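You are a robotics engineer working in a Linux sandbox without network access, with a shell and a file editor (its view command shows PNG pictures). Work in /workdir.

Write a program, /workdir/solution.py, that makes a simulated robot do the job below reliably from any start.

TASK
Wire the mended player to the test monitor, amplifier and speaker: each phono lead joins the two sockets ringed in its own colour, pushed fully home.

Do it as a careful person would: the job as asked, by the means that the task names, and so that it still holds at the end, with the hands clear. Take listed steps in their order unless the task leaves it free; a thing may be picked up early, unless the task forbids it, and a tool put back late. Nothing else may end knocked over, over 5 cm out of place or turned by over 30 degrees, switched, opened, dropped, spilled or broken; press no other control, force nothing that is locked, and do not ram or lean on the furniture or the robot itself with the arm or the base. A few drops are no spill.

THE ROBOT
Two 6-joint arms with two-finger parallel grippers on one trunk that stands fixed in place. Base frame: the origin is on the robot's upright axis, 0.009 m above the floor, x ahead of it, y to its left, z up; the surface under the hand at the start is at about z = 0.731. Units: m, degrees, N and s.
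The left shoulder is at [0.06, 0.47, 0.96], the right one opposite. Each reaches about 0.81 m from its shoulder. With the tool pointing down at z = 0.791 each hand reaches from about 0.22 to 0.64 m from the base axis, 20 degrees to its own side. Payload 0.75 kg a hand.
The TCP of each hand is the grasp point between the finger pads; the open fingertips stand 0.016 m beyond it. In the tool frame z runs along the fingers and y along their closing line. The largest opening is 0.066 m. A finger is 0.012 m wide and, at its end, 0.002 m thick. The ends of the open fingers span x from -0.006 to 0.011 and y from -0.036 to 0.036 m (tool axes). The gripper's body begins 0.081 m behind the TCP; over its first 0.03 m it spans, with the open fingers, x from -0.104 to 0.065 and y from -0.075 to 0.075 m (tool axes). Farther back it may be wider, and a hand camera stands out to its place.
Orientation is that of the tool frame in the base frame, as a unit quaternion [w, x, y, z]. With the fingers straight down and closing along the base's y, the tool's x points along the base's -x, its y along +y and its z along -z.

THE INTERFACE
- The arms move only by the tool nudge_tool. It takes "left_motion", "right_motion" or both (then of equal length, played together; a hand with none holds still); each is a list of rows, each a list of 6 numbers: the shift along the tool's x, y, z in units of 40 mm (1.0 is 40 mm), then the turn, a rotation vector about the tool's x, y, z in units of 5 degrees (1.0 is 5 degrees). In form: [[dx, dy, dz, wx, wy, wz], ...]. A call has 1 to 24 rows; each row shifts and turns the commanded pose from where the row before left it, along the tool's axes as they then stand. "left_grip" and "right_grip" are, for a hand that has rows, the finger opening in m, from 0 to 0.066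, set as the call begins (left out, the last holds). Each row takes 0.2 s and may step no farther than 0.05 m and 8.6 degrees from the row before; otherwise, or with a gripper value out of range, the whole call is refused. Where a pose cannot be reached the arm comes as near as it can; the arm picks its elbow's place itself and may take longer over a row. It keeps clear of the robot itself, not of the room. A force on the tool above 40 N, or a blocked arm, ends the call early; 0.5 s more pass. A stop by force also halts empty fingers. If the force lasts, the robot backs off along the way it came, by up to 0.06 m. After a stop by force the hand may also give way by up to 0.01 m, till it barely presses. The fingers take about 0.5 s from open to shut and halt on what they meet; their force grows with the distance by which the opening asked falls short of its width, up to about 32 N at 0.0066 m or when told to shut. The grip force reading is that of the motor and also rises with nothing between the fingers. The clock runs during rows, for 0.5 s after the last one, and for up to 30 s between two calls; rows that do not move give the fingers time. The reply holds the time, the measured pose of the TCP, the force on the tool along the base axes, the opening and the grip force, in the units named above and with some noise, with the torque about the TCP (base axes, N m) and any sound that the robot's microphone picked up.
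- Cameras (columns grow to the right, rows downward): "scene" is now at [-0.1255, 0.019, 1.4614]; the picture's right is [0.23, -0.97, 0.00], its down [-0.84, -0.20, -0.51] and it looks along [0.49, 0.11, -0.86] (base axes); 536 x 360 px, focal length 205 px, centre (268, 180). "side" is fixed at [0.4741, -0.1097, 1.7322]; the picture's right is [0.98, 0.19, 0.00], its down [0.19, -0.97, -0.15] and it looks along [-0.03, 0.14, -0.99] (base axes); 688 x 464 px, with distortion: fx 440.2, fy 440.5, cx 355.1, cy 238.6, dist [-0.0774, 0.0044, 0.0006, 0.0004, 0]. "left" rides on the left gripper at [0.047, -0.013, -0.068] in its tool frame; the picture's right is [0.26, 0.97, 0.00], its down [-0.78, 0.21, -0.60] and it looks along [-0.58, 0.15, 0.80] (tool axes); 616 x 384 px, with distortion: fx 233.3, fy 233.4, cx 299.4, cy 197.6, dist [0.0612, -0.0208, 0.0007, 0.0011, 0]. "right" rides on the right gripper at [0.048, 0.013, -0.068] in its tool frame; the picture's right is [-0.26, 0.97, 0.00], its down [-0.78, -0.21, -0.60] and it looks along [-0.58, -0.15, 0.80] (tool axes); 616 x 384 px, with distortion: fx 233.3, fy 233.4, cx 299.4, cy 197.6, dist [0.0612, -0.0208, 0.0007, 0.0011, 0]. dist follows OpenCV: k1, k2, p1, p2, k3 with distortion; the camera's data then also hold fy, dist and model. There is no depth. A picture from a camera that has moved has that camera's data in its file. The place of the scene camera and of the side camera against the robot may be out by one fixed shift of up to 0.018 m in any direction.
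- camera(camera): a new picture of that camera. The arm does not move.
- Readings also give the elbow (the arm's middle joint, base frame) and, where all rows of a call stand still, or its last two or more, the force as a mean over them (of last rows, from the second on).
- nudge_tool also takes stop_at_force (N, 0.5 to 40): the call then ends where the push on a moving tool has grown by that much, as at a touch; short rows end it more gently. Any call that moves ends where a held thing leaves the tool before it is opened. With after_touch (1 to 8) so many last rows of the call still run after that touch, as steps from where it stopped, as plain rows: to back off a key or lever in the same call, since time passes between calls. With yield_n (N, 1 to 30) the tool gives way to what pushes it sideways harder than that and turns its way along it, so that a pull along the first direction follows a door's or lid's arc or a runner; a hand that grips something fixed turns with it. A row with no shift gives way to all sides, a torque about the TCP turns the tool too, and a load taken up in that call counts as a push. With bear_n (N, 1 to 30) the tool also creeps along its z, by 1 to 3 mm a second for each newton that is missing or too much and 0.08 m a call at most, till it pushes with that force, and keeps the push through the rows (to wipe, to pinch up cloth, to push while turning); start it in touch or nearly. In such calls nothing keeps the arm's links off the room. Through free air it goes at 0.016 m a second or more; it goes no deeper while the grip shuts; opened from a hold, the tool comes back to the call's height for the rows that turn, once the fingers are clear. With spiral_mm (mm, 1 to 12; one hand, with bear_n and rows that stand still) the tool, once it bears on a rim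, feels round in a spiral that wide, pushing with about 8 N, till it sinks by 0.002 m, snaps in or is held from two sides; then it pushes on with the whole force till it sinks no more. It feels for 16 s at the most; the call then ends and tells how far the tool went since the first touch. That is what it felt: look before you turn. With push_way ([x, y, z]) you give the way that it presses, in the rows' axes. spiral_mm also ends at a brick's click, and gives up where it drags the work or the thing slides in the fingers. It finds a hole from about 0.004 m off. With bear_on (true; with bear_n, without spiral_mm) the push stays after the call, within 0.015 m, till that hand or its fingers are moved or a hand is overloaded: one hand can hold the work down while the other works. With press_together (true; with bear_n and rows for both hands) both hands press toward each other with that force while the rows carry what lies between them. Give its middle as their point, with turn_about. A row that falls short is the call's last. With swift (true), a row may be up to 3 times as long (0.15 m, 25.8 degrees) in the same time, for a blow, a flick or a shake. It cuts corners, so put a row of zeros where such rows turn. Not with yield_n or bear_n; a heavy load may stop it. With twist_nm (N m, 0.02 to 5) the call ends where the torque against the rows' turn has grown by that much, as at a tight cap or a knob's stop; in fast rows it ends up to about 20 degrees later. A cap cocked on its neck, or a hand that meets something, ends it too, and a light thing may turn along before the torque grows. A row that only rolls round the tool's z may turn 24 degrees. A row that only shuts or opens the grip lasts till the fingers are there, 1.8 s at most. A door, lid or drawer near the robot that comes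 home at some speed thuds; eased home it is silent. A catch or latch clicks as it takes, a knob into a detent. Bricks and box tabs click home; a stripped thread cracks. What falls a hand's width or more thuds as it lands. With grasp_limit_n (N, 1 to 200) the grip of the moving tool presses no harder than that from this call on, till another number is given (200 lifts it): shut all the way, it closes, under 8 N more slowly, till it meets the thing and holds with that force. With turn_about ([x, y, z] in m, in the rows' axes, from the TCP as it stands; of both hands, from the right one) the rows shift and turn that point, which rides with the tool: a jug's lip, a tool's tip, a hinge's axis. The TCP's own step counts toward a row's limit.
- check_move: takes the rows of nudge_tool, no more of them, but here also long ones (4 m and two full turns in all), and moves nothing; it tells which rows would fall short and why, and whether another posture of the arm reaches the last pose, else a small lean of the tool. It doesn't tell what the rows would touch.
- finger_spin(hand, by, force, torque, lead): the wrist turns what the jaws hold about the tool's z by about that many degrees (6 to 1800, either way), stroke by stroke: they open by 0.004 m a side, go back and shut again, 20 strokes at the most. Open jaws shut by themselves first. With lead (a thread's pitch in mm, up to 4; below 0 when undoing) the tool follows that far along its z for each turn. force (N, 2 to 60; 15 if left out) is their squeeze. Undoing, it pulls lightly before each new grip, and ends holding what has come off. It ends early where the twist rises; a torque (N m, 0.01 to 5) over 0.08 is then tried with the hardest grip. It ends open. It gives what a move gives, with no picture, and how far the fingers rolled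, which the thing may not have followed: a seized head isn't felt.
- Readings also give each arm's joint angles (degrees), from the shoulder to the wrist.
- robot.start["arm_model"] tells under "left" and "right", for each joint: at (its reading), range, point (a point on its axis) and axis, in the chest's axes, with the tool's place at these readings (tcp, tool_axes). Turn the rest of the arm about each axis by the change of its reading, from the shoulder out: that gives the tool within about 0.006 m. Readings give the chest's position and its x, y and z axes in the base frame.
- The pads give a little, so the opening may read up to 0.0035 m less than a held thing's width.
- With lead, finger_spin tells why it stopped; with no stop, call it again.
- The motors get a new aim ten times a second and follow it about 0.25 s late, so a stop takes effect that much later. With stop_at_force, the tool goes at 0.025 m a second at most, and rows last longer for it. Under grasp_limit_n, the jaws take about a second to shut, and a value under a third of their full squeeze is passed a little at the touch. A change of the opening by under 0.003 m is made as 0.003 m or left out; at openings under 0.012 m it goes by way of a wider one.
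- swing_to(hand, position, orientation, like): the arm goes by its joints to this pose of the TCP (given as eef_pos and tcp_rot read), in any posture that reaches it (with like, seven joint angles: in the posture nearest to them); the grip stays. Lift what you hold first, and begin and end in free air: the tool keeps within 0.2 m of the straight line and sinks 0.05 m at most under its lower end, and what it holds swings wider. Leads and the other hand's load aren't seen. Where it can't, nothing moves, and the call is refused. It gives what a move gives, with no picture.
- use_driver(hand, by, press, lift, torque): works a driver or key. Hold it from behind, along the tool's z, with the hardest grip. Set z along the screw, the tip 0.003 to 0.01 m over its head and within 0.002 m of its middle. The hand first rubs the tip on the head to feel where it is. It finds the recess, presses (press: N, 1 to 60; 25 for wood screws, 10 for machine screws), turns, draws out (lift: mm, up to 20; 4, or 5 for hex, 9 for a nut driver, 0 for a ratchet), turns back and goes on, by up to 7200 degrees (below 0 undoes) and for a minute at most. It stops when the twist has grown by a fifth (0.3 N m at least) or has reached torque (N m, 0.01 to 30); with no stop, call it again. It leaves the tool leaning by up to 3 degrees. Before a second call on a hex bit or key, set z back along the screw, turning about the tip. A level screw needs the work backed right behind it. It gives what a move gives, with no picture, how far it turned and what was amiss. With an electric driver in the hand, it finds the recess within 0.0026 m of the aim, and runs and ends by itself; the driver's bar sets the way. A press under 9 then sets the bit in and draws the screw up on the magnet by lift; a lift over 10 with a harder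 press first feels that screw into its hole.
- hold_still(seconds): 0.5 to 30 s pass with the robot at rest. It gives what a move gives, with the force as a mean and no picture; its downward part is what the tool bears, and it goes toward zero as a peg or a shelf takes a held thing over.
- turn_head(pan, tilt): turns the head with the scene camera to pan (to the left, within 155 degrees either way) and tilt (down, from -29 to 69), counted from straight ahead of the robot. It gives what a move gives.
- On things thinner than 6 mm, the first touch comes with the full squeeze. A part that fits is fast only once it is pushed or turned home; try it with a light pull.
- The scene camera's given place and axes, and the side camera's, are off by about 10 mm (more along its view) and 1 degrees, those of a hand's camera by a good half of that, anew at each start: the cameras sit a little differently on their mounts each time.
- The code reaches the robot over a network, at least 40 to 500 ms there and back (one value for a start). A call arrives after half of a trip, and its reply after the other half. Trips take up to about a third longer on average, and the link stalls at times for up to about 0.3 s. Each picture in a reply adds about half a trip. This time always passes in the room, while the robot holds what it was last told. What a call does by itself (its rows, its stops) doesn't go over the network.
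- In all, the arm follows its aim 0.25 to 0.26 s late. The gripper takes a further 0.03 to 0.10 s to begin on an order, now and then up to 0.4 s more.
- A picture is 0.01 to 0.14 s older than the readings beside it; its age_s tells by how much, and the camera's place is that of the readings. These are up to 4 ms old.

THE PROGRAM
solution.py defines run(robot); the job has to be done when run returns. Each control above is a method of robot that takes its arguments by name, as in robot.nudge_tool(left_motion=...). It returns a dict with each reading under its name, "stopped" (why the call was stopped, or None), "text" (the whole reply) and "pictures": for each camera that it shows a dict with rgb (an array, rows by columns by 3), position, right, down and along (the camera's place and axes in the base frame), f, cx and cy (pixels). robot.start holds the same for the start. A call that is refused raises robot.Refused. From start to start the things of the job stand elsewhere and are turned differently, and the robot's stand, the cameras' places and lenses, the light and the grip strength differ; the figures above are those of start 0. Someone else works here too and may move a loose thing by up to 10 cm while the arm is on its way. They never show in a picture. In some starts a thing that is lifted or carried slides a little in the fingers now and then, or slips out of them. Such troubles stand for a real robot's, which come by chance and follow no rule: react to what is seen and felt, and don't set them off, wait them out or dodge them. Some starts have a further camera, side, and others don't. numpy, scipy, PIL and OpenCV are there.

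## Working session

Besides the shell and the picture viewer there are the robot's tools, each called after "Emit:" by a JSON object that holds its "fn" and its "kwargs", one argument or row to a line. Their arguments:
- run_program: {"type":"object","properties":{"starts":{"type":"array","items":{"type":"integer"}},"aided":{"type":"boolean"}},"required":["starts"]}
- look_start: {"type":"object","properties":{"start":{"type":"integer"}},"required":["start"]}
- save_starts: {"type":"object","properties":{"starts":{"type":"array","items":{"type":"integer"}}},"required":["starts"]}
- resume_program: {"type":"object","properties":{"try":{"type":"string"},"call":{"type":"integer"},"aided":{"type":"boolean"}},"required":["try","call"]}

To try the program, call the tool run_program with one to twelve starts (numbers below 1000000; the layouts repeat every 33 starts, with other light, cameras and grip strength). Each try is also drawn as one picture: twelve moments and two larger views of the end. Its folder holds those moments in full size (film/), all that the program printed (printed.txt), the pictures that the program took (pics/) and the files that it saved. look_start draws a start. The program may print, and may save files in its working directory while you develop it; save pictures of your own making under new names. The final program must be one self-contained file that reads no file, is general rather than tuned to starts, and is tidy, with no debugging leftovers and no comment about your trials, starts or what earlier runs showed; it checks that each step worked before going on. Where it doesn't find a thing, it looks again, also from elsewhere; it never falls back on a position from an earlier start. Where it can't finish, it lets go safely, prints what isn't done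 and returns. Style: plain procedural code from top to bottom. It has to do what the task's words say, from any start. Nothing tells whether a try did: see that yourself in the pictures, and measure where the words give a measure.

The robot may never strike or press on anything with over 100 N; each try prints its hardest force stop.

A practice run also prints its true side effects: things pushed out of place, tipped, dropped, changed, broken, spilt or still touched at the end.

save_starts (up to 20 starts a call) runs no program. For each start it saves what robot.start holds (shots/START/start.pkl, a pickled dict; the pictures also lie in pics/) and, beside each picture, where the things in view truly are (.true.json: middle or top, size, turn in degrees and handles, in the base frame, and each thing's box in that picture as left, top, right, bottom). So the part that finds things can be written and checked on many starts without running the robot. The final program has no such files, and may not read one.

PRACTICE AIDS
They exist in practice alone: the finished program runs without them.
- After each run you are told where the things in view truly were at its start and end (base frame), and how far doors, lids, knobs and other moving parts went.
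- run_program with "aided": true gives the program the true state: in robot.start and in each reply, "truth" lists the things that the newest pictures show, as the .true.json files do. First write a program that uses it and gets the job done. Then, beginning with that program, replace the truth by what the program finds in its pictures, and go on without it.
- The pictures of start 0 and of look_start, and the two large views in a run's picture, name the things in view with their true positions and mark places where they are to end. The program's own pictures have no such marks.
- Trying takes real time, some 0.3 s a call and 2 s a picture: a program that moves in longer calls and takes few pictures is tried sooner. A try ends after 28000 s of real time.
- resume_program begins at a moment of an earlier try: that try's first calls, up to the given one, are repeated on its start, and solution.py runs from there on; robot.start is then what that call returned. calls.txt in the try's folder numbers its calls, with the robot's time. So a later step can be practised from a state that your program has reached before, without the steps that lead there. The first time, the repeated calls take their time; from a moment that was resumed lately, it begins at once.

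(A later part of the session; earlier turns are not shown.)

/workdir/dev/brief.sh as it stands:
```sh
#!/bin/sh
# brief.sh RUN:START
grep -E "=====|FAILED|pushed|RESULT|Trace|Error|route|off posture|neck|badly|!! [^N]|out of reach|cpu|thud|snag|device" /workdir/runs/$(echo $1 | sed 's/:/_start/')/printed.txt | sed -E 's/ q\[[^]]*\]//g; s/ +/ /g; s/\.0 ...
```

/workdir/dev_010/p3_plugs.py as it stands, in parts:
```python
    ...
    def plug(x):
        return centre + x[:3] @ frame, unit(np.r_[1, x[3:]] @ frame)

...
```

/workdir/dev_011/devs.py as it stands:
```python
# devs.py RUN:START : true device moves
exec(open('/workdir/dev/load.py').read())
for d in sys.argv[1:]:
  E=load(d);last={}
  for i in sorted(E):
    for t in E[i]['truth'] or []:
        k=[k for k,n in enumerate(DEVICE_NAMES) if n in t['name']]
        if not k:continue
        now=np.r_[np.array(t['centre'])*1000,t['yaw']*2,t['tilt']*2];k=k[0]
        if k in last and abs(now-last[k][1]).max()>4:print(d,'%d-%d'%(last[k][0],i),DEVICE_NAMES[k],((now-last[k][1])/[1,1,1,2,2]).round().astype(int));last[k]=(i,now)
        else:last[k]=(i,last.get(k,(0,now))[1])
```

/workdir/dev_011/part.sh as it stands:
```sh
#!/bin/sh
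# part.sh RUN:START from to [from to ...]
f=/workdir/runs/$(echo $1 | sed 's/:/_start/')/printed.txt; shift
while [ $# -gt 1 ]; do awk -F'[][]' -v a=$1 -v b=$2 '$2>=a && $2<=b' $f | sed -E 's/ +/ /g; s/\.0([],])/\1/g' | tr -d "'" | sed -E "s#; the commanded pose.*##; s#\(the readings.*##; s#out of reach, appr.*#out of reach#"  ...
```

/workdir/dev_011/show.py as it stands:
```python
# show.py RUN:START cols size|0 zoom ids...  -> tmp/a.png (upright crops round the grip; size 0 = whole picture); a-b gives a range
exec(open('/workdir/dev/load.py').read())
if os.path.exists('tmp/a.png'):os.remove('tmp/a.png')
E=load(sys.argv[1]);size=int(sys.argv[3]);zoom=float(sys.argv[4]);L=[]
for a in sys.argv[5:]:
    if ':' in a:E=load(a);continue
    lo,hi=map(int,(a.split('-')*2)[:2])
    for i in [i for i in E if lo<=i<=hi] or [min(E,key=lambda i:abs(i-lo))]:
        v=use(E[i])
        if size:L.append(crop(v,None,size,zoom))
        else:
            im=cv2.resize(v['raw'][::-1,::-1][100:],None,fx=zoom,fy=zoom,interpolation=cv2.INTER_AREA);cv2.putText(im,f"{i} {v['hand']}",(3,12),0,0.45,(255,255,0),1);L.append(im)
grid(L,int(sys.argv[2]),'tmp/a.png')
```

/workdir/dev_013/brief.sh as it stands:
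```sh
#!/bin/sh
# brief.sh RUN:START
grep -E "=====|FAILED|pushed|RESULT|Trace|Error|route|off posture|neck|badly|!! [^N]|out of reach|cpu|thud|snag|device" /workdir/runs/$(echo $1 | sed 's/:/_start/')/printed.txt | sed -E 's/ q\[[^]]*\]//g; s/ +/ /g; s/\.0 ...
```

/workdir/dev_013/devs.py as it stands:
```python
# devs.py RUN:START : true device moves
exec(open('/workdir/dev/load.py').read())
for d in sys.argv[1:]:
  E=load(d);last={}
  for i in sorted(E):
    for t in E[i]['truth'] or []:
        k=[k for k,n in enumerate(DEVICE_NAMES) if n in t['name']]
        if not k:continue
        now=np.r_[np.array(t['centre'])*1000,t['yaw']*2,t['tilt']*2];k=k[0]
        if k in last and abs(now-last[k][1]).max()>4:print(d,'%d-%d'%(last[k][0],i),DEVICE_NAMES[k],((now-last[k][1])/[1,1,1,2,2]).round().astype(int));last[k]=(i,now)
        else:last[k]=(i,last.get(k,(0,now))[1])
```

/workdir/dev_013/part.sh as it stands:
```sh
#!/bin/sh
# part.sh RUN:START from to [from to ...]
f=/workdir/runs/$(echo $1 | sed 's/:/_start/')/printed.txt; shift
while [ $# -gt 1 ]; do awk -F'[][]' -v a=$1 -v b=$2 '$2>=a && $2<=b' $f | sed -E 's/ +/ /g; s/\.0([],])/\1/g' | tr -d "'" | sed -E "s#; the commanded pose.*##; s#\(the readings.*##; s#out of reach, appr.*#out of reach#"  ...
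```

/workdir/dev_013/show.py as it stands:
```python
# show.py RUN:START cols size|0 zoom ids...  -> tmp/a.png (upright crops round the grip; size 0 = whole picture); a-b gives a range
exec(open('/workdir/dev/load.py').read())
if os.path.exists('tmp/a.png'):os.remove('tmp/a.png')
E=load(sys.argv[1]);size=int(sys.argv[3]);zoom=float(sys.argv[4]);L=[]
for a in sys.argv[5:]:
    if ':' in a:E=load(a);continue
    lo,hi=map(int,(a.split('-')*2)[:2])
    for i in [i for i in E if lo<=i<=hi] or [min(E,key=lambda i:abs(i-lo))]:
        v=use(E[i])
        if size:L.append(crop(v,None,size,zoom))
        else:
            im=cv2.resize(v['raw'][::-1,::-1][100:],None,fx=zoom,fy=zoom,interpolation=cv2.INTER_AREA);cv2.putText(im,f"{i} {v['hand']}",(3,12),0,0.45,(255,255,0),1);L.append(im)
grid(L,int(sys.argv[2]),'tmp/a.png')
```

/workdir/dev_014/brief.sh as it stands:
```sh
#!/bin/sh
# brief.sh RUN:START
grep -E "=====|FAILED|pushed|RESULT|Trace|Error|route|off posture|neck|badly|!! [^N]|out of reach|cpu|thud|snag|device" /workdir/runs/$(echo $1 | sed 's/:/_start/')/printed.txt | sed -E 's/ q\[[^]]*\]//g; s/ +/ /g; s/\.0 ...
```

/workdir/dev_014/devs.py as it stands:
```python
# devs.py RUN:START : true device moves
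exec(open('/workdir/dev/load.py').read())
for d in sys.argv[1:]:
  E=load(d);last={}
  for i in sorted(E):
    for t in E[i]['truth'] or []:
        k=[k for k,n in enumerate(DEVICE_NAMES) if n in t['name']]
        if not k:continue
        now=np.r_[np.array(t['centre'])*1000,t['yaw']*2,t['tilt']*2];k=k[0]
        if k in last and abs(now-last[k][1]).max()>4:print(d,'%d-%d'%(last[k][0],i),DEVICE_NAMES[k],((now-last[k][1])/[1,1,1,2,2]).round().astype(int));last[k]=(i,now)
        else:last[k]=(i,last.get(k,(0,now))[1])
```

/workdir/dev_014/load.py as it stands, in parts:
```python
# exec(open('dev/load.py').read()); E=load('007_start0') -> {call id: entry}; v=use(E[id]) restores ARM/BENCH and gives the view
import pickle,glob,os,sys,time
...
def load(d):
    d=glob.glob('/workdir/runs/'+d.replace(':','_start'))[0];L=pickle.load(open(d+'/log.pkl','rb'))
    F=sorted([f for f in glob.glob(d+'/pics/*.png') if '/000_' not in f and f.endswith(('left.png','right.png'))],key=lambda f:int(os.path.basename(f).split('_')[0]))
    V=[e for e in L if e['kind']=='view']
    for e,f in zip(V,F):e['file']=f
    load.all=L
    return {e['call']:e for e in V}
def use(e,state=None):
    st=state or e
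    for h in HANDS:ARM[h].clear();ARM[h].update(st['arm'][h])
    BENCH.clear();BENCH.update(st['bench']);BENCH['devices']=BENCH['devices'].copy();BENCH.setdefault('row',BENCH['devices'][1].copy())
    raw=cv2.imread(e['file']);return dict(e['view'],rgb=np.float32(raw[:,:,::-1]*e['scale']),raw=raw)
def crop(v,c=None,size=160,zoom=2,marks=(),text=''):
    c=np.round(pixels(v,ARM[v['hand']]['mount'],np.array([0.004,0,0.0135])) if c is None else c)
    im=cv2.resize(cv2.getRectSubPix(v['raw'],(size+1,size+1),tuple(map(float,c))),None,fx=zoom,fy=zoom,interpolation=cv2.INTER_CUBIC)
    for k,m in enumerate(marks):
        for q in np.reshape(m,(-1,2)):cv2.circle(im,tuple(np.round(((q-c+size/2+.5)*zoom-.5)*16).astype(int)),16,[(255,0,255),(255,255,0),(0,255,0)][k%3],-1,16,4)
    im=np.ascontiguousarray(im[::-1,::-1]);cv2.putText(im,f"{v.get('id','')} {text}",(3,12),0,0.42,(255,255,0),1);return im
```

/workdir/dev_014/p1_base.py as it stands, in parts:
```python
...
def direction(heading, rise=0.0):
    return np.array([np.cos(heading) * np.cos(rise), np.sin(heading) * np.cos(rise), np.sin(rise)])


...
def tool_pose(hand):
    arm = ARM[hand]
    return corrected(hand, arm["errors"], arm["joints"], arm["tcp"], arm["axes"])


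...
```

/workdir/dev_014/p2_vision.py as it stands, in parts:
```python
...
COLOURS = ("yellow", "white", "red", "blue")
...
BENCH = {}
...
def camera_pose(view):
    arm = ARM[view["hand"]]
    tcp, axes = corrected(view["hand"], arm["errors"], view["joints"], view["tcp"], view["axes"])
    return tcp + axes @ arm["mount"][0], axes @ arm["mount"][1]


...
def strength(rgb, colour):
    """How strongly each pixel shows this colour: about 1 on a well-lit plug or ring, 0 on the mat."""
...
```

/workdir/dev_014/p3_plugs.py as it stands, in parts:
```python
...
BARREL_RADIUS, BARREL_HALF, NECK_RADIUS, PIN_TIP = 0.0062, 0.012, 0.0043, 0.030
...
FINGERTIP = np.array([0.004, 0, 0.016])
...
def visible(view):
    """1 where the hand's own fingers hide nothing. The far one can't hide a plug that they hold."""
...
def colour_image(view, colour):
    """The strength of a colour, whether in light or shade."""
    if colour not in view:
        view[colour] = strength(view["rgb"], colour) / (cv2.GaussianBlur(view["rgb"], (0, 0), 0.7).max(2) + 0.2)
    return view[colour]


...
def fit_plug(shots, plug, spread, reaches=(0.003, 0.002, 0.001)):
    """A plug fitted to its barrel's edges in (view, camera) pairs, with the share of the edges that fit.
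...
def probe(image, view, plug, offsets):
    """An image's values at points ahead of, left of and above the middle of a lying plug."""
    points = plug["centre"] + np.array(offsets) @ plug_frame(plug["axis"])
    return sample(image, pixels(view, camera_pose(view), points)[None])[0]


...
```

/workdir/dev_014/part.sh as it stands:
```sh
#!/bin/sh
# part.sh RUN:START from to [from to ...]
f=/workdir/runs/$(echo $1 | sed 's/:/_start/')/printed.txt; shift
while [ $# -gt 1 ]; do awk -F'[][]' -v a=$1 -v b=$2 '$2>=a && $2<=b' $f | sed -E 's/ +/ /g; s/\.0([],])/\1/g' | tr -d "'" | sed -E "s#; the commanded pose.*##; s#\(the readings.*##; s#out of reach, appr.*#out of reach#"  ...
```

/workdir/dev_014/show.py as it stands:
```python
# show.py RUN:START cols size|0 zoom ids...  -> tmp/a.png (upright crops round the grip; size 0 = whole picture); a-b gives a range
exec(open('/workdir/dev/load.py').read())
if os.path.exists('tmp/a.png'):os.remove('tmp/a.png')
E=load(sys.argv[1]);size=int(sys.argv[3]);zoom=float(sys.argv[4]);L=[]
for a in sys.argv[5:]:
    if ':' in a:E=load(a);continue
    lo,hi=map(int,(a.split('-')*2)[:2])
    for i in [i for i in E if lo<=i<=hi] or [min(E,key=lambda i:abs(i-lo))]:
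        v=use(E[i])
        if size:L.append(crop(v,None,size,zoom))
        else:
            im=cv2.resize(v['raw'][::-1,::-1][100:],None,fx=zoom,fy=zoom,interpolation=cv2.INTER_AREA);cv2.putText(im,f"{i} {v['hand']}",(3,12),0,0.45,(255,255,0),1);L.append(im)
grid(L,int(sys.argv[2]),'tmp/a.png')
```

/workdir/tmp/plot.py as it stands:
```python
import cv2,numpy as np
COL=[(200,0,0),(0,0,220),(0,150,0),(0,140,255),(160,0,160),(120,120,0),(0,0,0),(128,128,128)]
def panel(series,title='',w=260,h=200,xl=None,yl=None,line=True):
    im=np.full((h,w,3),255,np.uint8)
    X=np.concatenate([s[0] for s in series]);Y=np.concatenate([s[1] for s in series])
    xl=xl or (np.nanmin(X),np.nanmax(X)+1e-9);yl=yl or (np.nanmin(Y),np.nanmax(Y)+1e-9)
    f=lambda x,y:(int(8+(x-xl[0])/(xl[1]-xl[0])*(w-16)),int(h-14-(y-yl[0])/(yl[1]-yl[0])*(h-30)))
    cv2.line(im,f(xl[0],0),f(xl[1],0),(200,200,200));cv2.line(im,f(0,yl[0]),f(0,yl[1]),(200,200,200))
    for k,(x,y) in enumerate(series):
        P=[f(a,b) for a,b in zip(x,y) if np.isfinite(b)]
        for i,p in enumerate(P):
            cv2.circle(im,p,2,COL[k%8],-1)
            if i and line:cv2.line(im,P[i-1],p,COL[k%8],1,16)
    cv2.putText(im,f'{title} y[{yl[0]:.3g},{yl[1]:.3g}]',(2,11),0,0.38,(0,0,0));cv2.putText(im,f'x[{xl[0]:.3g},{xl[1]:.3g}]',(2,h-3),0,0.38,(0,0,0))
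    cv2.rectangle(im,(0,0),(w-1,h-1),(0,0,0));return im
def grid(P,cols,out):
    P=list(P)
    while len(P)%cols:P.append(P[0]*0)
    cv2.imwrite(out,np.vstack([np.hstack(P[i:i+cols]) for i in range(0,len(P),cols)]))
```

```bash
cd /workdir && for s in 21 12 23 24 11; do echo "--- $s"; sh dev/brief.sh 014:$s 118 | grep -v "home$" | sed 's/===== //'; python3 dev/devs.py 014:$s; done
```

```text
--- 21
[61] right -20/0/0 c0.0 (red, [372, -107], 114) -> DRAW
[100] device 0.22 -26.0 -9.025 0.518 0.001
[100] device aside 1 [7.9]
[100] device aside 2 [24.5 24.8]
[105] device 0.13 5.0 -8.022 0.402 0.265
[121] device 0.13 -7.0 9.025 0.766 0.312
[121] left 15/20/10 c1.6 (white, [403, 24], -108) -> left 15/0/0 c0.0 (white, [320, 84], 30)
[157] device 0.13 6.0 -7.019 0.388 0.258
[170] device 0.13 -6.0 7.019 0.766 0.27
[170] left 35/15/0 c0.2 (white, [361, 37], -105) -> left 35/None/0 c1.4 2
[200] device 0.26 -2.0 -2.005 0.904 0.796
[256] device 0.13 -10.0 24.066 0.355 0.235
[269] device 0.13 11.0 -24.066 0.789 0.126
[269] right 43/30/0 c0.7 (blue, [286, -196], 67) -> right 43/None/-12 c1.0 7
[354] device 0.13 -19.0 24.066 0.488 0.343
[370] device 0.13 20.0 -24.066 0.748 0.086
[370] right 35/-15/0 c0.9 (red, [300, -256], 103) -> right 35/None/0 c0.7 5
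[464] right -20/20/0 c0.3 (red, [346, -134], 96) -> right -20/0/0 c0.0 (red, [304, -136], 90)
[507] right 35/0/0 c0.0 (red, [306, -136], 91) -> right 35/None/0 c0.6 3
[623] left 35/-30/0 c0.7 (yellow, [287, -30], -64) -> left 35/None/0 c0.6 1
[705] right 27/-15/0 c0.2 (white, [364, 37], 66) -> right 27/None/0 c0.9 4
[731] badly held False
[731] FAILED push
[765] right 43/200/0 c0.3 (yellow, [246, -49], -65) -> right 43/180/0 c0.0 (yellow, [298, 65], -90)
[810] right 35/0/0 c0.0 (white, [346, -126], -32) -> right 35/None/0 c0.6 4
[893] left 43/-15/0 c0.2 (yellow, [301, 61], -71) -> left 43/None/0 c0.7 0
[970] right -20/-20/10 c1.2 (blue, [245, -180], 71) -> right -20/0/0 c0.0 (blue, [302, -156], 90)
[991] right 35/0/0 c0.0 (blue, [303, -154], 86) -> right 35/None/0 c0.6 6
[1070] device 0.26 -1.0 2.006 0.746 0.64
[1077] RESULT {2: home, 7: home, 5: home, 3: home, 1: home, 4: home, 0: home, 6: home}
[1077] cpu 152.633
014:21 73-98 amplifier [-23  12  -1  -8   0]
014:21 73-98 player [-2  5  0 -2  0]
014:21 307-343 speaker [12 -5  0  0  0]
--- 12
[45] right 15/200/10 c1.4 (red, [454, -104], 83) -> right 15/180/0 c0.0 (red, [324, -342], 90)
[95] right 43/0/0 c0.0 (blue, [354, -230], 94) -> right 43/None/0 c0.8 7
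[152] !! None ["right hand out of reach, approached as far as the arm can: row 4 (row 4: the arm cant take that pose f
[179] left 0/0/0 c0.4 (white, [413, 49], -122) -> left 0/0/0 c0.0 (white, [321, 118], 30)
[226] right 0/180/0 c0.0 (red, [323, -389], 180) -> right 0/180/0 c0.0 (red, [324, -362], -90)
[274] right 43/-15/0 c0.2 (blue, [405, -222], 90) -> right 43/None/0 c0.7 6
[334] !! None ["right hand out of reach, approached as far as the arm can: row 4 (row 4: the arm cant take that pose f
[386] right 43/0/0 c0.0 (red, [409, -101], 80) -> right 43/None/0 c0.7 5
[476] right 30/180/0 c0.3 (white, [303, 58], -58) -> right 30/180/0 c0.0 (white, [322, -122], -60)
[545] left 35/15/0 c0.5 (yellow, [362, -94], -95) -> left 35/None/0 c0.8 1
[624] right 35/0/0 c0.0 (white, [331, -117], -47) -> right 35/None/0 c0.6 4
[697] left 35/0/0 c0.0 (white, [368, 54], -24) -> left 35/None/-12 c1.1 2
[776] right 15/180/0 c0.0 (yellow, [376, -83], -127) -> right 15/180/0 c0.0 (yellow, [301, 18], -90)
[818] left 43/0/0 c0.0 (yellow, [287, 10], -119) -> left 43/None/0 c0.7 0
[907] right -20/180/0 c0.0 (red, [314, -374], -164) -> right -20/180/0 c0.0 (red, [304, -342], -90)
[916] FAILED pick
[942] right -20/160/0 c0.3 (red, [312, -368], -161) -> right -20/180/0 c0.0 (red, [344, -422], -90)
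[987] right 35/15/0 c0.2 (red, [346, -422], -112) -> right 35/None/0 c0.6 3
[988] !! None ["right hand out of reach, approached as far as the arm can: row 18 (row 18: the arm cant take that pose
[1063] RESULT {7: home, 6: home, 5: home, 1: home, 4: home, 2: home, 0: home, 3: home}
[1063] cpu 205.493
--- 23
[46] right 35/0/0 c0.0 (blue, [486, -172], 89) -> right 35/None/0 c1.0 6
[118] left 0/0/0 c0.0 (white, [462, 169], -64) -> left 0/0/0 c0.0 (white, [360, 57], 30)
[151] left 43/15/0 c0.3 (yellow, [448, 17], -102) -> left 43/None/0 c0.7 0
[231] right 30/-20/-10 c1.3 (red, [523, -82], 81) -> right 30/0/0 c0.0 (red, [380, -142], 90)
[260] left 43/0/0 c0.0 (white, [419, 145], -54) -> left 43/0/0 c0.0 (white, [332, -66], -30)
[298] left 35/0/0 c0.0 (yellow, [405, 35], -96) -> left 35/None/0 c0.6 1
[386] left 35/0/0 c0.0 (white, [356, 44], -22) -> left 35/None/0 c1.7 2
[460] right 30/180/0 c0.2 (white, [424, -23], -76) -> right 30/180/0 c0.0 (white, [332, -66], -30)
[485] right 35/0/0 c0.0 (red, [479, -76], 81) -> right 35/None/0 c2.2 5
[545] right 27/15/0 c0.9 (white, [333, -70], -90) -> right 27/None/12 c1.3 4
[612] right 43/0/0 c0.0 (blue, [442, -170], 88) -> right 43/None/-12 c1.0 7
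[678] right 0/180/0 c0.0 (red, [456, -197], 141) -> right 0/180/0 c0.0 (red, [332, -66], -90)
[710] right 0/180/0 c0.0 (red, [331, -65], -162) -> right 0/180/0 c0.0 (red, [328, -26], -90)
[734] left 35/30/0 c1.1 (red, [324, -29], -156) -> left 35/None/-12 c1.2 3
[817] !! stopped in row 3 (left hand): the arm was blocked; the commanded pose is now the measured one [stopped in row
[818] pushed 40 -4.808 18.521 [-3.6 4.4 0.3] stuck
[828] device 0.22 -1.0 -4.011 0.431 0.331
[828] left 35/15/0 c0.6 (red, [490, 13], -58) -> left 35/None/-12 c1.2 3
[898] !! stopped in row 3 (left hand): the arm was blocked; the commanded pose is now the measured one [stopped in row
[917] device 0.22 3.0 4.011 0.537 0.347
[925] RESULT {6: home, 0: home, 1: home, 2: home, 5: home, 4: home, 7: home, 3: home}
[925] cpu 137.246
--- 24
[46] left 15/0/0 c0.0 (white, [401, 86], -108) -> DRAW
[94] left 15/20/10 c1.9 (white, [468, 78], -92) -> left 15/0/0 c0.0 (white, [290, 22], -90)
[123] left 43/15/0 c0.6 (yellow, [417, -79], -93) -> left 43/None/0 c0.7 0
[191] left 35/0/0 c0.0 (white, [290, 20], -118) -> left 35/None/-12 c0.9 2
[276] right 43/0/0 c0.0 (blue, [311, -145], 118) -> right 43/None/0 c0.7 6
[355] right 35/0/0 c0.0 (red, [291, -61], 111) -> right 35/None/0 c0.6 5
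[443] right 43/0/0 c0.0 (blue, [273, -167], 119) -> right 43/None/0 c0.7 7
[505] !! None ["right hand out of reach, approached as far as the arm can: row 3 (row 3: the arm cant take that pose f
[511] right 35/0/0 c0.0 (red, [338, -65], 104) -> right 35/None/0 c0.6 3
[521] FAILED pick
[547] right 27/0/0 c0.0 (white, [336, 22], 60) -> right 27/None/0 c0.9 4
[624] left 35/0/0 c0.2 (yellow, [345, -99], -77) -> left 35/None/0 c0.6 1
[705] left 43/200/0 c0.7 (red, [445, 98], 161) -> left 43/180/0 c0.0 (red, [391, -16], 90)
[728] snag [-2.4 -0.1 -0.8] [-2.7 10.6 1.7]
[741] left 30/180/0 c0.0 (red, [428, 74], 174) -> left 30/180/0 c0.0 (red, [292, -58], 90)
[762] snag [-2.9 -0.2 -0.8] [-0.9 14.7 1.4]
[776] device 0.26 -4.0 3.008 0.597 0.443
[776] device aside 1 [-9.]
[776] left 15/180/0 c0.0 (red, [379, 35], 174) -> left 15/180/0 c0.1 (red, [292, -58], 90)
[795] snag [-2.5 -0.3 -0.6] [ 1.5 11.1 1.6]
[809] left 15/180/0 c0.0 (red, [358, 31], -177) -> left 15/180/0 c0.1 (red, [292, -58], 90)
[828] snag [-3.1 -0.3 -1. ] [ 0.5 17.2 1.1]
[846] right 15/180/0 c0.0 (red, [342, 10], -150) -> right 15/180/0 c0.0 (red, [333, -118], -60)
[876] right 35/0/0 c0.1 (red, [328, -97], -54) -> right 35/None/0 c0.6 3
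[954] RESULT {0: home, 2: home, 6: home, 5: home, 7: home, 4: home, 1: home, 3: home}
[954] cpu 162.44
014:24 751-763 player [-4 -2  0  3  0]
--- 11
[89] left 30/20/10 c1.5 (yellow, [434, -41], -109) -> DRAW
[133] device 0.26 -13.0 5.014 0.724 0.254
[133] device aside 1 [-12.4]
[179] right 43/0/0 c0.0 (blue, [341, -120], 125) -> right 43/None/12 c1.1 7
[254] right 43/0/0 c0.0 (blue, [375, -95], 120) -> right 43/None/0 c0.8 6
[325] right 35/-15/0 c0.7 (red, [464, -170], 71) -> right 35/None/0 c0.6 5
[395] right 35/0/0 c0.0 (red, [422, -156], 71) -> right 35/None/0 c0.6 3
[480] left -20/-20/10 c1.6 (white, [445, 122], -88) -> left -20/0/0 c0.0 (white, [316, 51], 30)
[519] left 43/15/0 c0.2 (yellow, [361, 78], -58) -> left 43/None/0 c0.7 0
[580] left 35/15/0 c0.2 (yellow, [365, 28], -132) -> left 35/None/0 c0.6 1
[640] pushed 24 15.726 4.637 [-6.6 1.3 -2.4] missed
[644] FAILED push
[658] device 0.26 13.0 -5.014 0.768 0.092
[658] device aside 1 [14.2 13.8]
[658] left 35/15/0 c0.2 (white, [324, 90], -32) -> left 35/None/-12 c1.6 2
[729] left 0/0/0 c0.0 (white, [303, 26], -58) -> left 0/0/0 c0.0 (white, [337, 33], 30)
[761] left 27/0/0 c0.0 (yellow, [341, -49], -68) -> left 27/None/0 c0.9 1
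[835] right 35/30/0 c1.1 (white, [335, 13], -37) -> right 35/None/0 c0.6 4
[913] RESULT {7: home, 6: home, 5: home, 3: home, 0: home, 2: home, 1: home, 4: home}
[913] cpu 176.695
014:11 100-131 player [-11  -7   0   4   0]
014:11 614-642 player [12  7  0 -4  0]
```

```bash
cd /workdir && cat > tmp/t61.py <<'E'
# foreign cords at picks
exec(open('dev/load.py').read())
import re
R=[]
for d in sorted(glob.glob('runs/01[34]_*')):
    if not os.path.exists(d+'/log.pkl'):continue
    name=d[5:].replace('_start',':');E=load(name);T=open(d+'/printed.txt').read().split('\n')
    for k,l in enumerate(T):
        m=re.match(r"\[(\d+)\] ===== (\w+) (-?\d+)/(-?\d+)/(-?\d+) .*?\('(\w+)', \[(.*?), (.*?)\], (-?\d+)\)",l)
        if not m:continue
        looks=[];shut=None;rest=[]
        for l2 in T[k+1:]:
            if '=====' in l2 or ' scan ' in l2:break
            if ' look ' in l2:looks.append(int(l2[1:l2.index(']')]))
            if ' shut ' in l2:shut=float(l2.split()[2])
            if 'FAILED' in l2 or 'snag' in l2 or 'stuck' in l2 or 'missed' in l2:rest.append(l2.split()[1][:4]+l2.split()[-1][:4]*('FAILED' in l2))
        if len(looks)<3:continue
        col=m[6];v=use(E[looks[2]]);tcp,ax=tool_pose(m[2])
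        c=tcp+ax@FINGERTIP;c[2]=BENCH['table']+BARREL_RADIUS
        a=direction(np.radians(int(m[9])));plug=dict(colour=col,centre=c+0.0025*a,axis=a,halo=0)
        V=[use(E[i]) for i in looks];plug=fit_plug([(v,camera_pose(v)) for v in V],plug,[0.01,0.01,0.001,0.3,0.01,0.5],(0.004,0.003,0.002,0.001))
        out=[]
        for v in V:
            leads=np.float32(np.max([colour_image(v,cc) for cc in COLOURS],0)>0.1)*visible(v)
            s=probe(leads,v,plug,list(itertools.product((-0.015,-0.0125,-0.01,0.01,0.0125,0.015),np.linspace(-0.009,0.004,6),[-0.002]))@np.eye(3)[[1,0,2]]).reshape(6,6)
            out.append(s.mean())
        nxt=min(i for i in E if i>looks[2])
        R.append((min(out),name,looks,nxt,col,shut,np.round(out,2),rest,round(plug['share'],2)))
R.sort(key=lambda r:-r[0]);print(len(R))
for r in R[:26]:print(*r[1:])
print()
for r in R[26:]:
    if r[7]:print(*r[1:])
pickle.dump(R,open('tmp/t61.pkl','wb'))
E
time python3 tmp/t61.py
```

```text
296
013:13 [825, 827, 829] 835 white 9.7 [0.62 0.69 0.58] ['FAILpick'] 0.46
014:24 [513, 515, 518] 524 red 23.0 [0.5  0.72 0.63] ['FAILpick'] 0.65
013:7 [818, 822, 825] 828 white 11.1 [0.43 0.56 0.6 ] [] 0.95
013:7 [910, 912, 916] 919 red 11.1 [0.39 0.7  0.57] [] 0.91
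014:18 [667, 669, 672] 675 blue 10.9 [0.36 0.71 0.64] ['snag', 'FAILpush'] 0.0
014:24 [708, 710, 713] 716 red 11.0 [0.3  0.37 0.42] ['snag'] 0.9
014:12 [944, 946, 949] 952 red 11.0 [0.29 0.28 0.28] [] 0.75
013:11 [517, 519, 522] 525 red 11.1 [0.28 0.27 0.45] [] 0.91
014:20 [722, 724, 729] 733 white 11.3 [0.35 0.36 0.26] ['push'] 0.58
013:7 [978, 981, 984] 987 blue 10.8 [0.26 0.57 0.74] ['chec'] 0.94
014:20 [1051, 1054, 1058] 1061 yellow 10.8 [0.25 0.28 0.31] [] 0.64
014:24 [549, 551, 554] 557 white 11.0 [0.35 0.36 0.25] [] 0.8
014:21 [972, 975, 977] 980 blue 10.9 [0.29 0.26 0.25] [] 0.9
013:31 [57, 61, 64] 67 red 10.8 [0.23 0.32 0.5 ] [] 0.98
014:18 [741, 743, 753] 762 blue 10.9 [0.38 0.23 0.68] [] 0.0
013:4 [667, 669, 674] 677 blue 10.9 [0.23 0.38 0.46] [] 0.82
014:20 [48, 50, 52] 58 yellow 0.0 [0.22 0.31 0.42] ['FAILpick'] 1.0
014:15 [49, 51, 54] 57 red 12.0 [0.21 0.25 0.34] [] 0.99
014:18 [704, 706, 709] 712 blue 10.9 [0.19 0.48 0.79] ['snag', 'FAILpush'] 0.47
014:24 [848, 850, 854] 857 red 11.0 [0.25 0.23 0.18] [] 0.97
014:12 [909, 911, 913] 919 red 13.6 [0.28 0.28 0.17] ['FAILpick'] 0.81
013:13 [863, 865, 872] 875 white 11.0 [0.28 0.3  0.17] [] 0.8
013:7 [177, 179, 182] 186 white 11.1 [0.17 0.35 0.3 ] [] 0.32
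014:22 [632, 634, 637] 640 blue 11.0 [0.17 0.65 0.44] [] 0.66
014:18 [883, 885, 887] 890 blue 10.9 [0.17 0.17 0.18] [] 0.0
014:23 [615, 617, 620] 623 blue 11.0 [0.16 0.26 0.2 ] [] 0.83

014:24 [812, 814, 816] 819 red 11.0 [0.33 0.31 0.14] ['snag'] 0.94
014:20 [873, 875, 878] 881 yellow 11.0 [0.14 0.16 0.2 ] ['snag'] 0.97
014:23 [738, 740, 742] 745 red 11.0 [0.12 0.15 0.29] ['push'] 0.96
013:16 [371, 373, 377] 380 white 10.8 [0.23 0.24 0.07] ['snag'] 0.83
013:11 [390, 392, 395] 404 yellow 11.1 [0.31 0.07 0.38] ['push'] 0.47
013:16 [1091, 1094, 1101] 1104 yellow 11.2 [0.06 0.03 0.02] ['FAILpush'] 0.99
013:16 [65, 67, 69] 72 white 11.2 [0.01 0.14 0.26] ['push', 'miss', 'FAILpush'] 0.94
013:13 [546, 548, 553] 556 blue 11.0 [0.   0.   0.38] ['FAILpush'] 0.84
013:14 [269, 273, 275] 278 white 11.1 [0. 0. 0.] ['snag'] 0.9
013:16 [547, 549, 551] 554 yellow 10.8 [0. 0. 0.] ['snag', 'FAILpush'] 0.92
013:16 [602, 604, 611] 620 yellow 11.2 [0. 0. 0.] ['FAILpush'] 0.95
013:16 [686, 688, 695] 698 yellow 11.2 [0. 0. 0.] ['snag', 'FAILpush'] 0.95
013:16 [748, 750, 752] 755 yellow 11.2 [0. 0. 0.] ['FAILpush'] 0.97
013:16 [815, 818, 825] 834 yellow 11.2 [0. 0. 0.] ['FAILpush'] 0.97
013:16 [900, 902, 905] 908 yellow 11.2 [0. 0. 0.] ['snag', 'FAILpush'] 0.97
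013:16 [955, 957, 964] 973 yellow 10.8 [0. 0. 0.] ['FAILpush'] 0.99
013:16 [1151, 1153, 1157] 1160 yellow 10.8 [0. 0. 0.] ['FAILpush'] 0.95
013:16 [1266, 1268, 1271] 1274 yellow 11.2 [0. 0. 0.] ['FAILpush'] 0.74
013:21 [432, 434, 438] 441 blue 10.9 [0.   0.33 0.69] ['push'] 0.95
013:21 [937, 939, 942] 945 blue 10.9 [0.   0.   0.42] ['chec', 'push', 'chec', 'push', 'chec', 'push', 'RESU'] 0.88
013:29 [80, 82, 85] 88 red 11.1 [0. 0. 0.] ['snag'] 0.97
013:29 [541, 543, 547] 550 white 10.8 [0.   0.   0.08] ['push'] 0.85
013:6 [284, 286, 288] 291 yellow 11.0 [0.   0.   0.06] ['push'] 0.97
013:6 [589, 591, 595] 598 blue 11.0 [0.   0.   0.69] ['chec', 'push', 'chec'] 0.88
013:7 [106, 108, 111] 114 white 11.1 [0.   0.   0.01] ['FAILpush'] 0.9
013:7 [143, 145, 150] 153 white 11.1 [0. 0. 0.] ['snag', 'snag'] 0.86
013:7 [251, 254, 258] 261 white 11.1 [0. 0. 0.] ['snag'] 0.79
013:7 [289, 291, 293] 296 white 11.1 [0. 0. 0.] ['snag', 'snag'] 0.73
013:7 [359, 362, 365] 368 yellow 11.1 [0.   0.   0.19] ['snag', 'FAILpush', 'snag'] 0.59
013:7 [569, 571, 574] 577 yellow 10.9 [0.03 0.04 0.  ] ['push'] 0.27
014:11 [582, 584, 587] 590 yellow 11.1 [0.   0.04 0.16] ['push', 'miss', 'FAILpush'] 0.5
014:18 [799, 801, 808] 812 blue 10.9 [0.   0.12 0.27] ['FAILpush'] 0.43
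014:20 [898, 905, 915] 930 yellow 0.0 [0.01 0.   0.  ] ['FAILpick'] 0.12
014:20 [959, 961, 968] 977 yellow 11.0 [0. 0. 0.] ['snag'] 0.78
014:20 [1022, 1024, 1029] 1032 yellow 10.8 [0. 0. 0.] ['snag'] 0.0
014:21 [708, 711, 716] 719 white 11.5 [0.   0.   0.46] ['FAILpush'] 0.66
014:22 [592, 594, 597] 600 blue 11.1 [0. 0. 0.] ['snag', 'FAILpush'] 0.96
014:24 [744, 746, 748] 751 red 11.0 [0. 0. 0.] ['snag'] 0.93
014:24 [779, 781, 784] 787 red 11.0 [0.   0.   0.03] ['snag'] 0.85
real	1m34.771s
user	1m31.690s
sys	0m0.755s
```

```bash
cd /workdir && rm -f tmp/a.png && python3 - <<'E'
exec(open('dev/load.py').read())
R=pickle.load(open('tmp/t61.pkl','rb'))
sel=R[:12]+[r for r in R if (r[1],r[2][0]) in (('014:23',738),('013:11',390),('014:11',582),('014:21',708),('014:12',909),('013:29',541),('013:21',432),('013:6',589))]
L=[]
for r in sel:
    E=load(r[1])
    for i in (r[2][2],r[3]):L.append(crop(use(E[i]),None,150,1.25,text=r[1]))
grid(L,8,'tmp/a.png')
E
```

```text
(no output)
```

View /workdir/tmp/a.png

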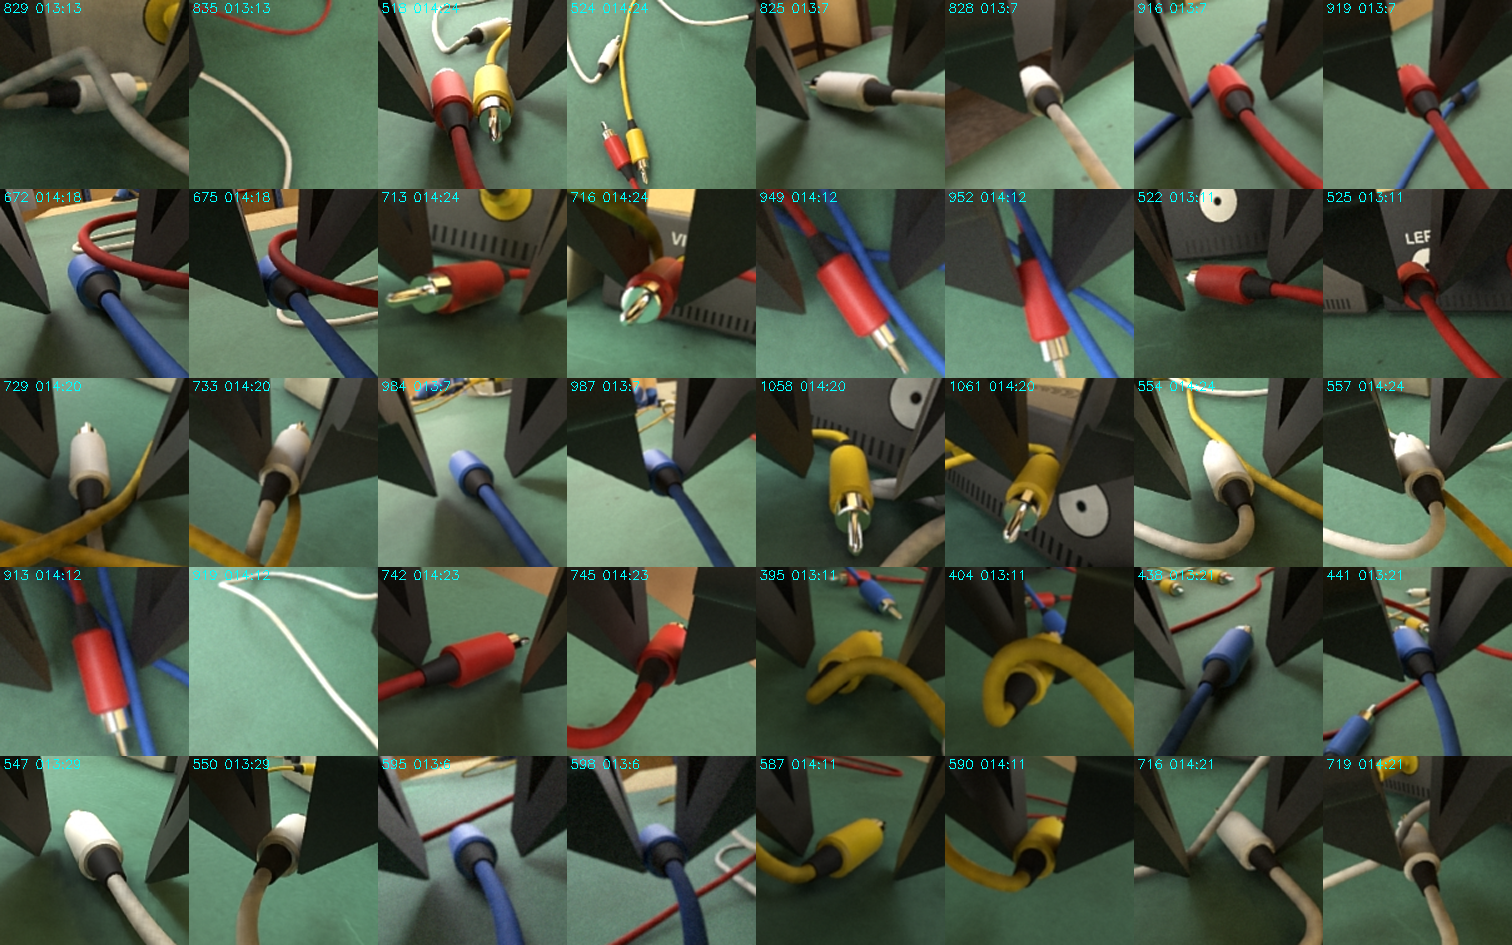

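```bash
cd /workdir && sh dev/part.sh 014:18 739 765 838 880 | cut -c1-150; python3 dev/show.py 014:18 3 0 0.8 738-762 849-853
```

```text
[739] scan 1 of 1 b(429,-210,96 c0.4 u0.20)
[739] ===== right 43/0/0 c0.0 q[ 17 38 108 66 47 -131] (blue, [429, -210], 96) -> DRAW
[741] look 0 [-0.6 -0.7 1.5] 7.607 [ 7.1 -1.7 -14.7] 0.938 0.938 -0.106
[743] look 0 [ 5. 23.1 -9.8] -2.177 [-3.8 0.9 4.2] 0.562 0.25 -0.566
[745] !! stopped in row 3 (right hand): the force on the tool passed its limit at 41 N 
[748] !! stopped in row 4 (right hand): the force on the tool passed its limit at 43 N 
[751] !! stopped in row 3 (right hand): the force on the tool passed its limit at 45 N 
[753] look 0 [ -4.3 -16.5 7.4] 6.436 [2.3 0.4 2.1] 0.826 0.484 -0.263
[760] shut 10.9 [ 4.1 2.3 15.7] [-4.3 1.9 1.4]
[762] held [ 2.8 -0.6 -5.8] [4.9 0.3 4.6] 0.92 0.379 7
[838] held [ 1.3 -0.1 -0.2] [-3.5 0.1 -5.8] 1.0 0.626 1
[838] badly held True
[838] FAILED push
[844] !! None ["right hand out of reach
[850] scan 1 of 1 b(521,-258,78 c0.7)
[850] ===== right 43/0/0 c0.0 q[ 9 42 98 -114 -44 59] (blue, [521, -258], 78) -> right 43/None/-12 c2.3 q[ 22 35 106 86 -19 -82] 7
[853] look 0 [ 3.3 -2.8 -0. ] 6.284 [-30.6 -2.1 -0. ] 0.062 0.031 0.386
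[853] FAILED pick
[880] search blue [ 504.5 -258.9 773.7] [0. 1. 0.2] 4.031 0.871 [0.57, 0.4, 0.09]
[880] scan 1 of 1 b(504,-259,88 c0.7 A)
[880] ===== right 0/180/0 c0.0 q[ 25 40 83 0 56 117] (blue, [504, -259], 88) -> right 0/180/0 c0.0 q[ 20 32 104 0 43 110] (blue, [450, -319], 90)
```

View /workdir/tmp/a.png

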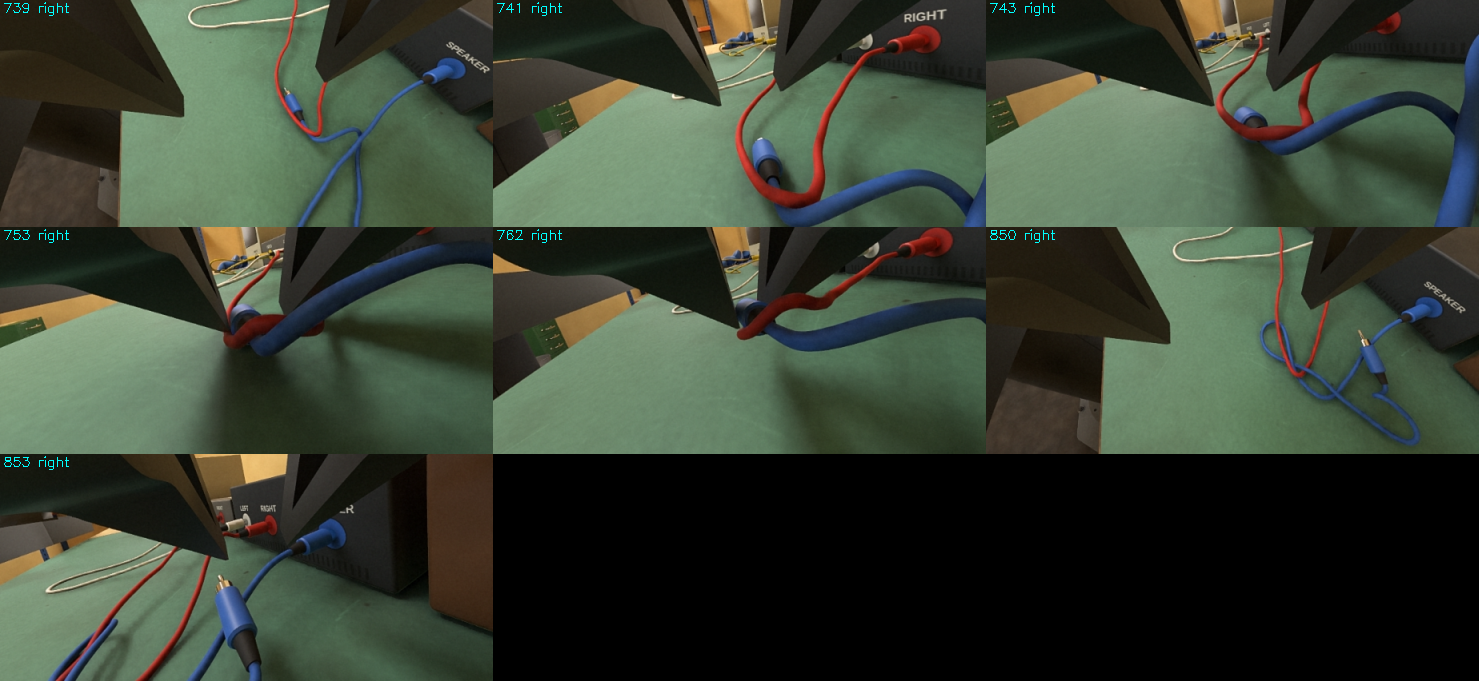

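```bash
cd /workdir && cat > tmp/t62.py <<'E'
exec(open('dev/load.py').read())
R=[]
for d in sorted(glob.glob('runs/'+(sys.argv[1] if len(sys.argv)>1 else '01[34]')+'_*')):
    if not os.path.exists(d+'/log.pkl'):continue
    L=pickle.load(open(d+'/log.pkl','rb'));G=[];prev=None
    for e in L:
        if e['kind']=='push':
            if prev!='push':G.append([])
            G[-1].append(e)
        prev=e['kind']
    for g in G:
        D=np.array([e['depth'] for e in g])*1000;F=np.array([e['est'] for e in g]);S=np.array([e['snapped'] for e in g])
        if D[0]>-2:continue
        at=lambda n:D[np.argmax(F>n)] if (F>n).any() else np.nan
        R.append((d[5:],g[0]['call'],at(3),at(5),at(7),at(9),at(12),S.any(),D[np.argmax(S)]))
print(len(R))
R.sort(key=lambda r:np.nan_to_num(r[4],nan=99))
for k,r in enumerate(R):
    if k<22 or not r[7]:print(k,r[0],r[1],np.round(r[2:7],1),r[7],round(r[8],1))
print(np.nanpercentile([r[2:7] for r in R if r[7]],[2,10,50,90],axis=0))
E
python3 tmp/t62.py
```

```text
184
0 013_start8 239 [-6.  -4.5 -4.  -0.1  3.7] True 7.3
1 014_start21 313 [-2.3 -2.1 -1.8 -1.8 -1.6] True 25.0
2 013_start29 565 [ 0.   0.2 -0.1  0.1  1. ] False -5.1
3 013_start16 96 [-0.3 -0.1  0.4  0.5  2.7] False -8.4
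4 014_start21 656 [-1.8 -1.2  0.8  1.1  1.8] True 7.1
5 013_start21 465 [-5.7 -1.5  0.8  1.6  1.9] False -7.4
6 013_start21 605 [0.8 0.8 2.  4.6 5. ] True 8.8
7 014_start12 130 [ 1.9  2.   2.1  9.1 13. ] True 12.3
8 014_start23 857 [-2.1 -0.6  2.2  3.2  3.6] True 8.9
9 013_start11 541 [-2.2 -0.2  2.2  2.9  6.1] True 8.9
10 013_start14 213 [-1.2  2.1  2.2  3.4  4. ] True 8.7
11 013_start7 592 [-0.2  0.7  2.5  3.1 27. ] False -7.1
12 014_start23 776 [2.8 2.5 2.6 2.7 3. ] False -7.2
13 013_start31 138 [-1.7  1.1  3.   3.6  5.5] True 7.5
14 014_start11 544 [0.2 1.5 3.  3.4 4.3] True 9.6
15 013_start6 383 [0.1 1.  3.1 3.8 6. ] True 13.9
16 014_start15 602 [-0.9  2.3  3.4  3.8  4.3] True 9.1
17 013_start7 761 [3.1 3.2 3.6 4.9 6.3] True 15.8
18 014_start11 678 [2.4 2.9 3.7 7.2 8.4] True 13.9
19 013_start21 868 [0.3 2.5 3.7 4.1 5.1] True 9.0
20 013_start13 189 [ 3.4  3.3  3.9  6.6 13.6] True 13.1
21 014_start18 953 [-0.5  1.8  4.2  5.1  8.8] True 8.8
90 013_start6 312 [3.  3.2 6.3 6.7 nan] False -6.8
117 014_start11 616 [ 4.5  5.4  7.1 11.2  nan] False -7.5
152 014_start20 752 [ 5.3  8.3  8.4  9.4 10.4] False -7.3
183 013_start11 421 [ 9.8 11.4 14.6 20.5 34. ] False -7.4
[[-1.97 -0.4   2.03  2.99  3.66]
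 [ 1.36  2.2   4.21  4.92  5.99]
 [ 3.52  4.92  6.43  7.42  8.75]
 [ 5.65  7.46  8.96 11.12 12.58]]
```

```bash
cd /workdir && rm -f tmp/a.png && python3 - <<'E'
exec(open('dev/load.py').read())
F={int(os.path.basename(f).split('_')[0]):f for f in glob.glob('runs/014_start17/pics/*.png') if f.endswith(('right.png'))}
K=[k for k in sorted(F) if 38<k<60];print(K)
L=[]
for k in K[:6]:
    im=cv2.imread(F[k])[::-1,::-1][60:].copy();cv2.putText(im,str(k),(3,12),0,0.45,(255,255,0),1);L.append(cv2.resize(im,None,fx=.8,fy=.8,interpolation=cv2.INTER_AREA))
    rgb=np.float32(im[...,::-1]);r=strength(rgb/150,'red')>0.3
    near=(cv2.dilate(np.uint8(r),np.ones((21,21)))>0)&(cv2.dilate(np.uint8(r),np.ones((7,7)))==0)
    if near.any():print(k,np.median(rgb[near],0))
grid(L,3,'tmp/a.png')
E
```

```text
[41, 44, 46, 49, 51]
41 [ 83. 108.  87.]
44 [69. 89. 71.]
46 [ 82. 104.  83.]
49 [69. 89. 71.]
51 [ 85. 108.  86.]
```

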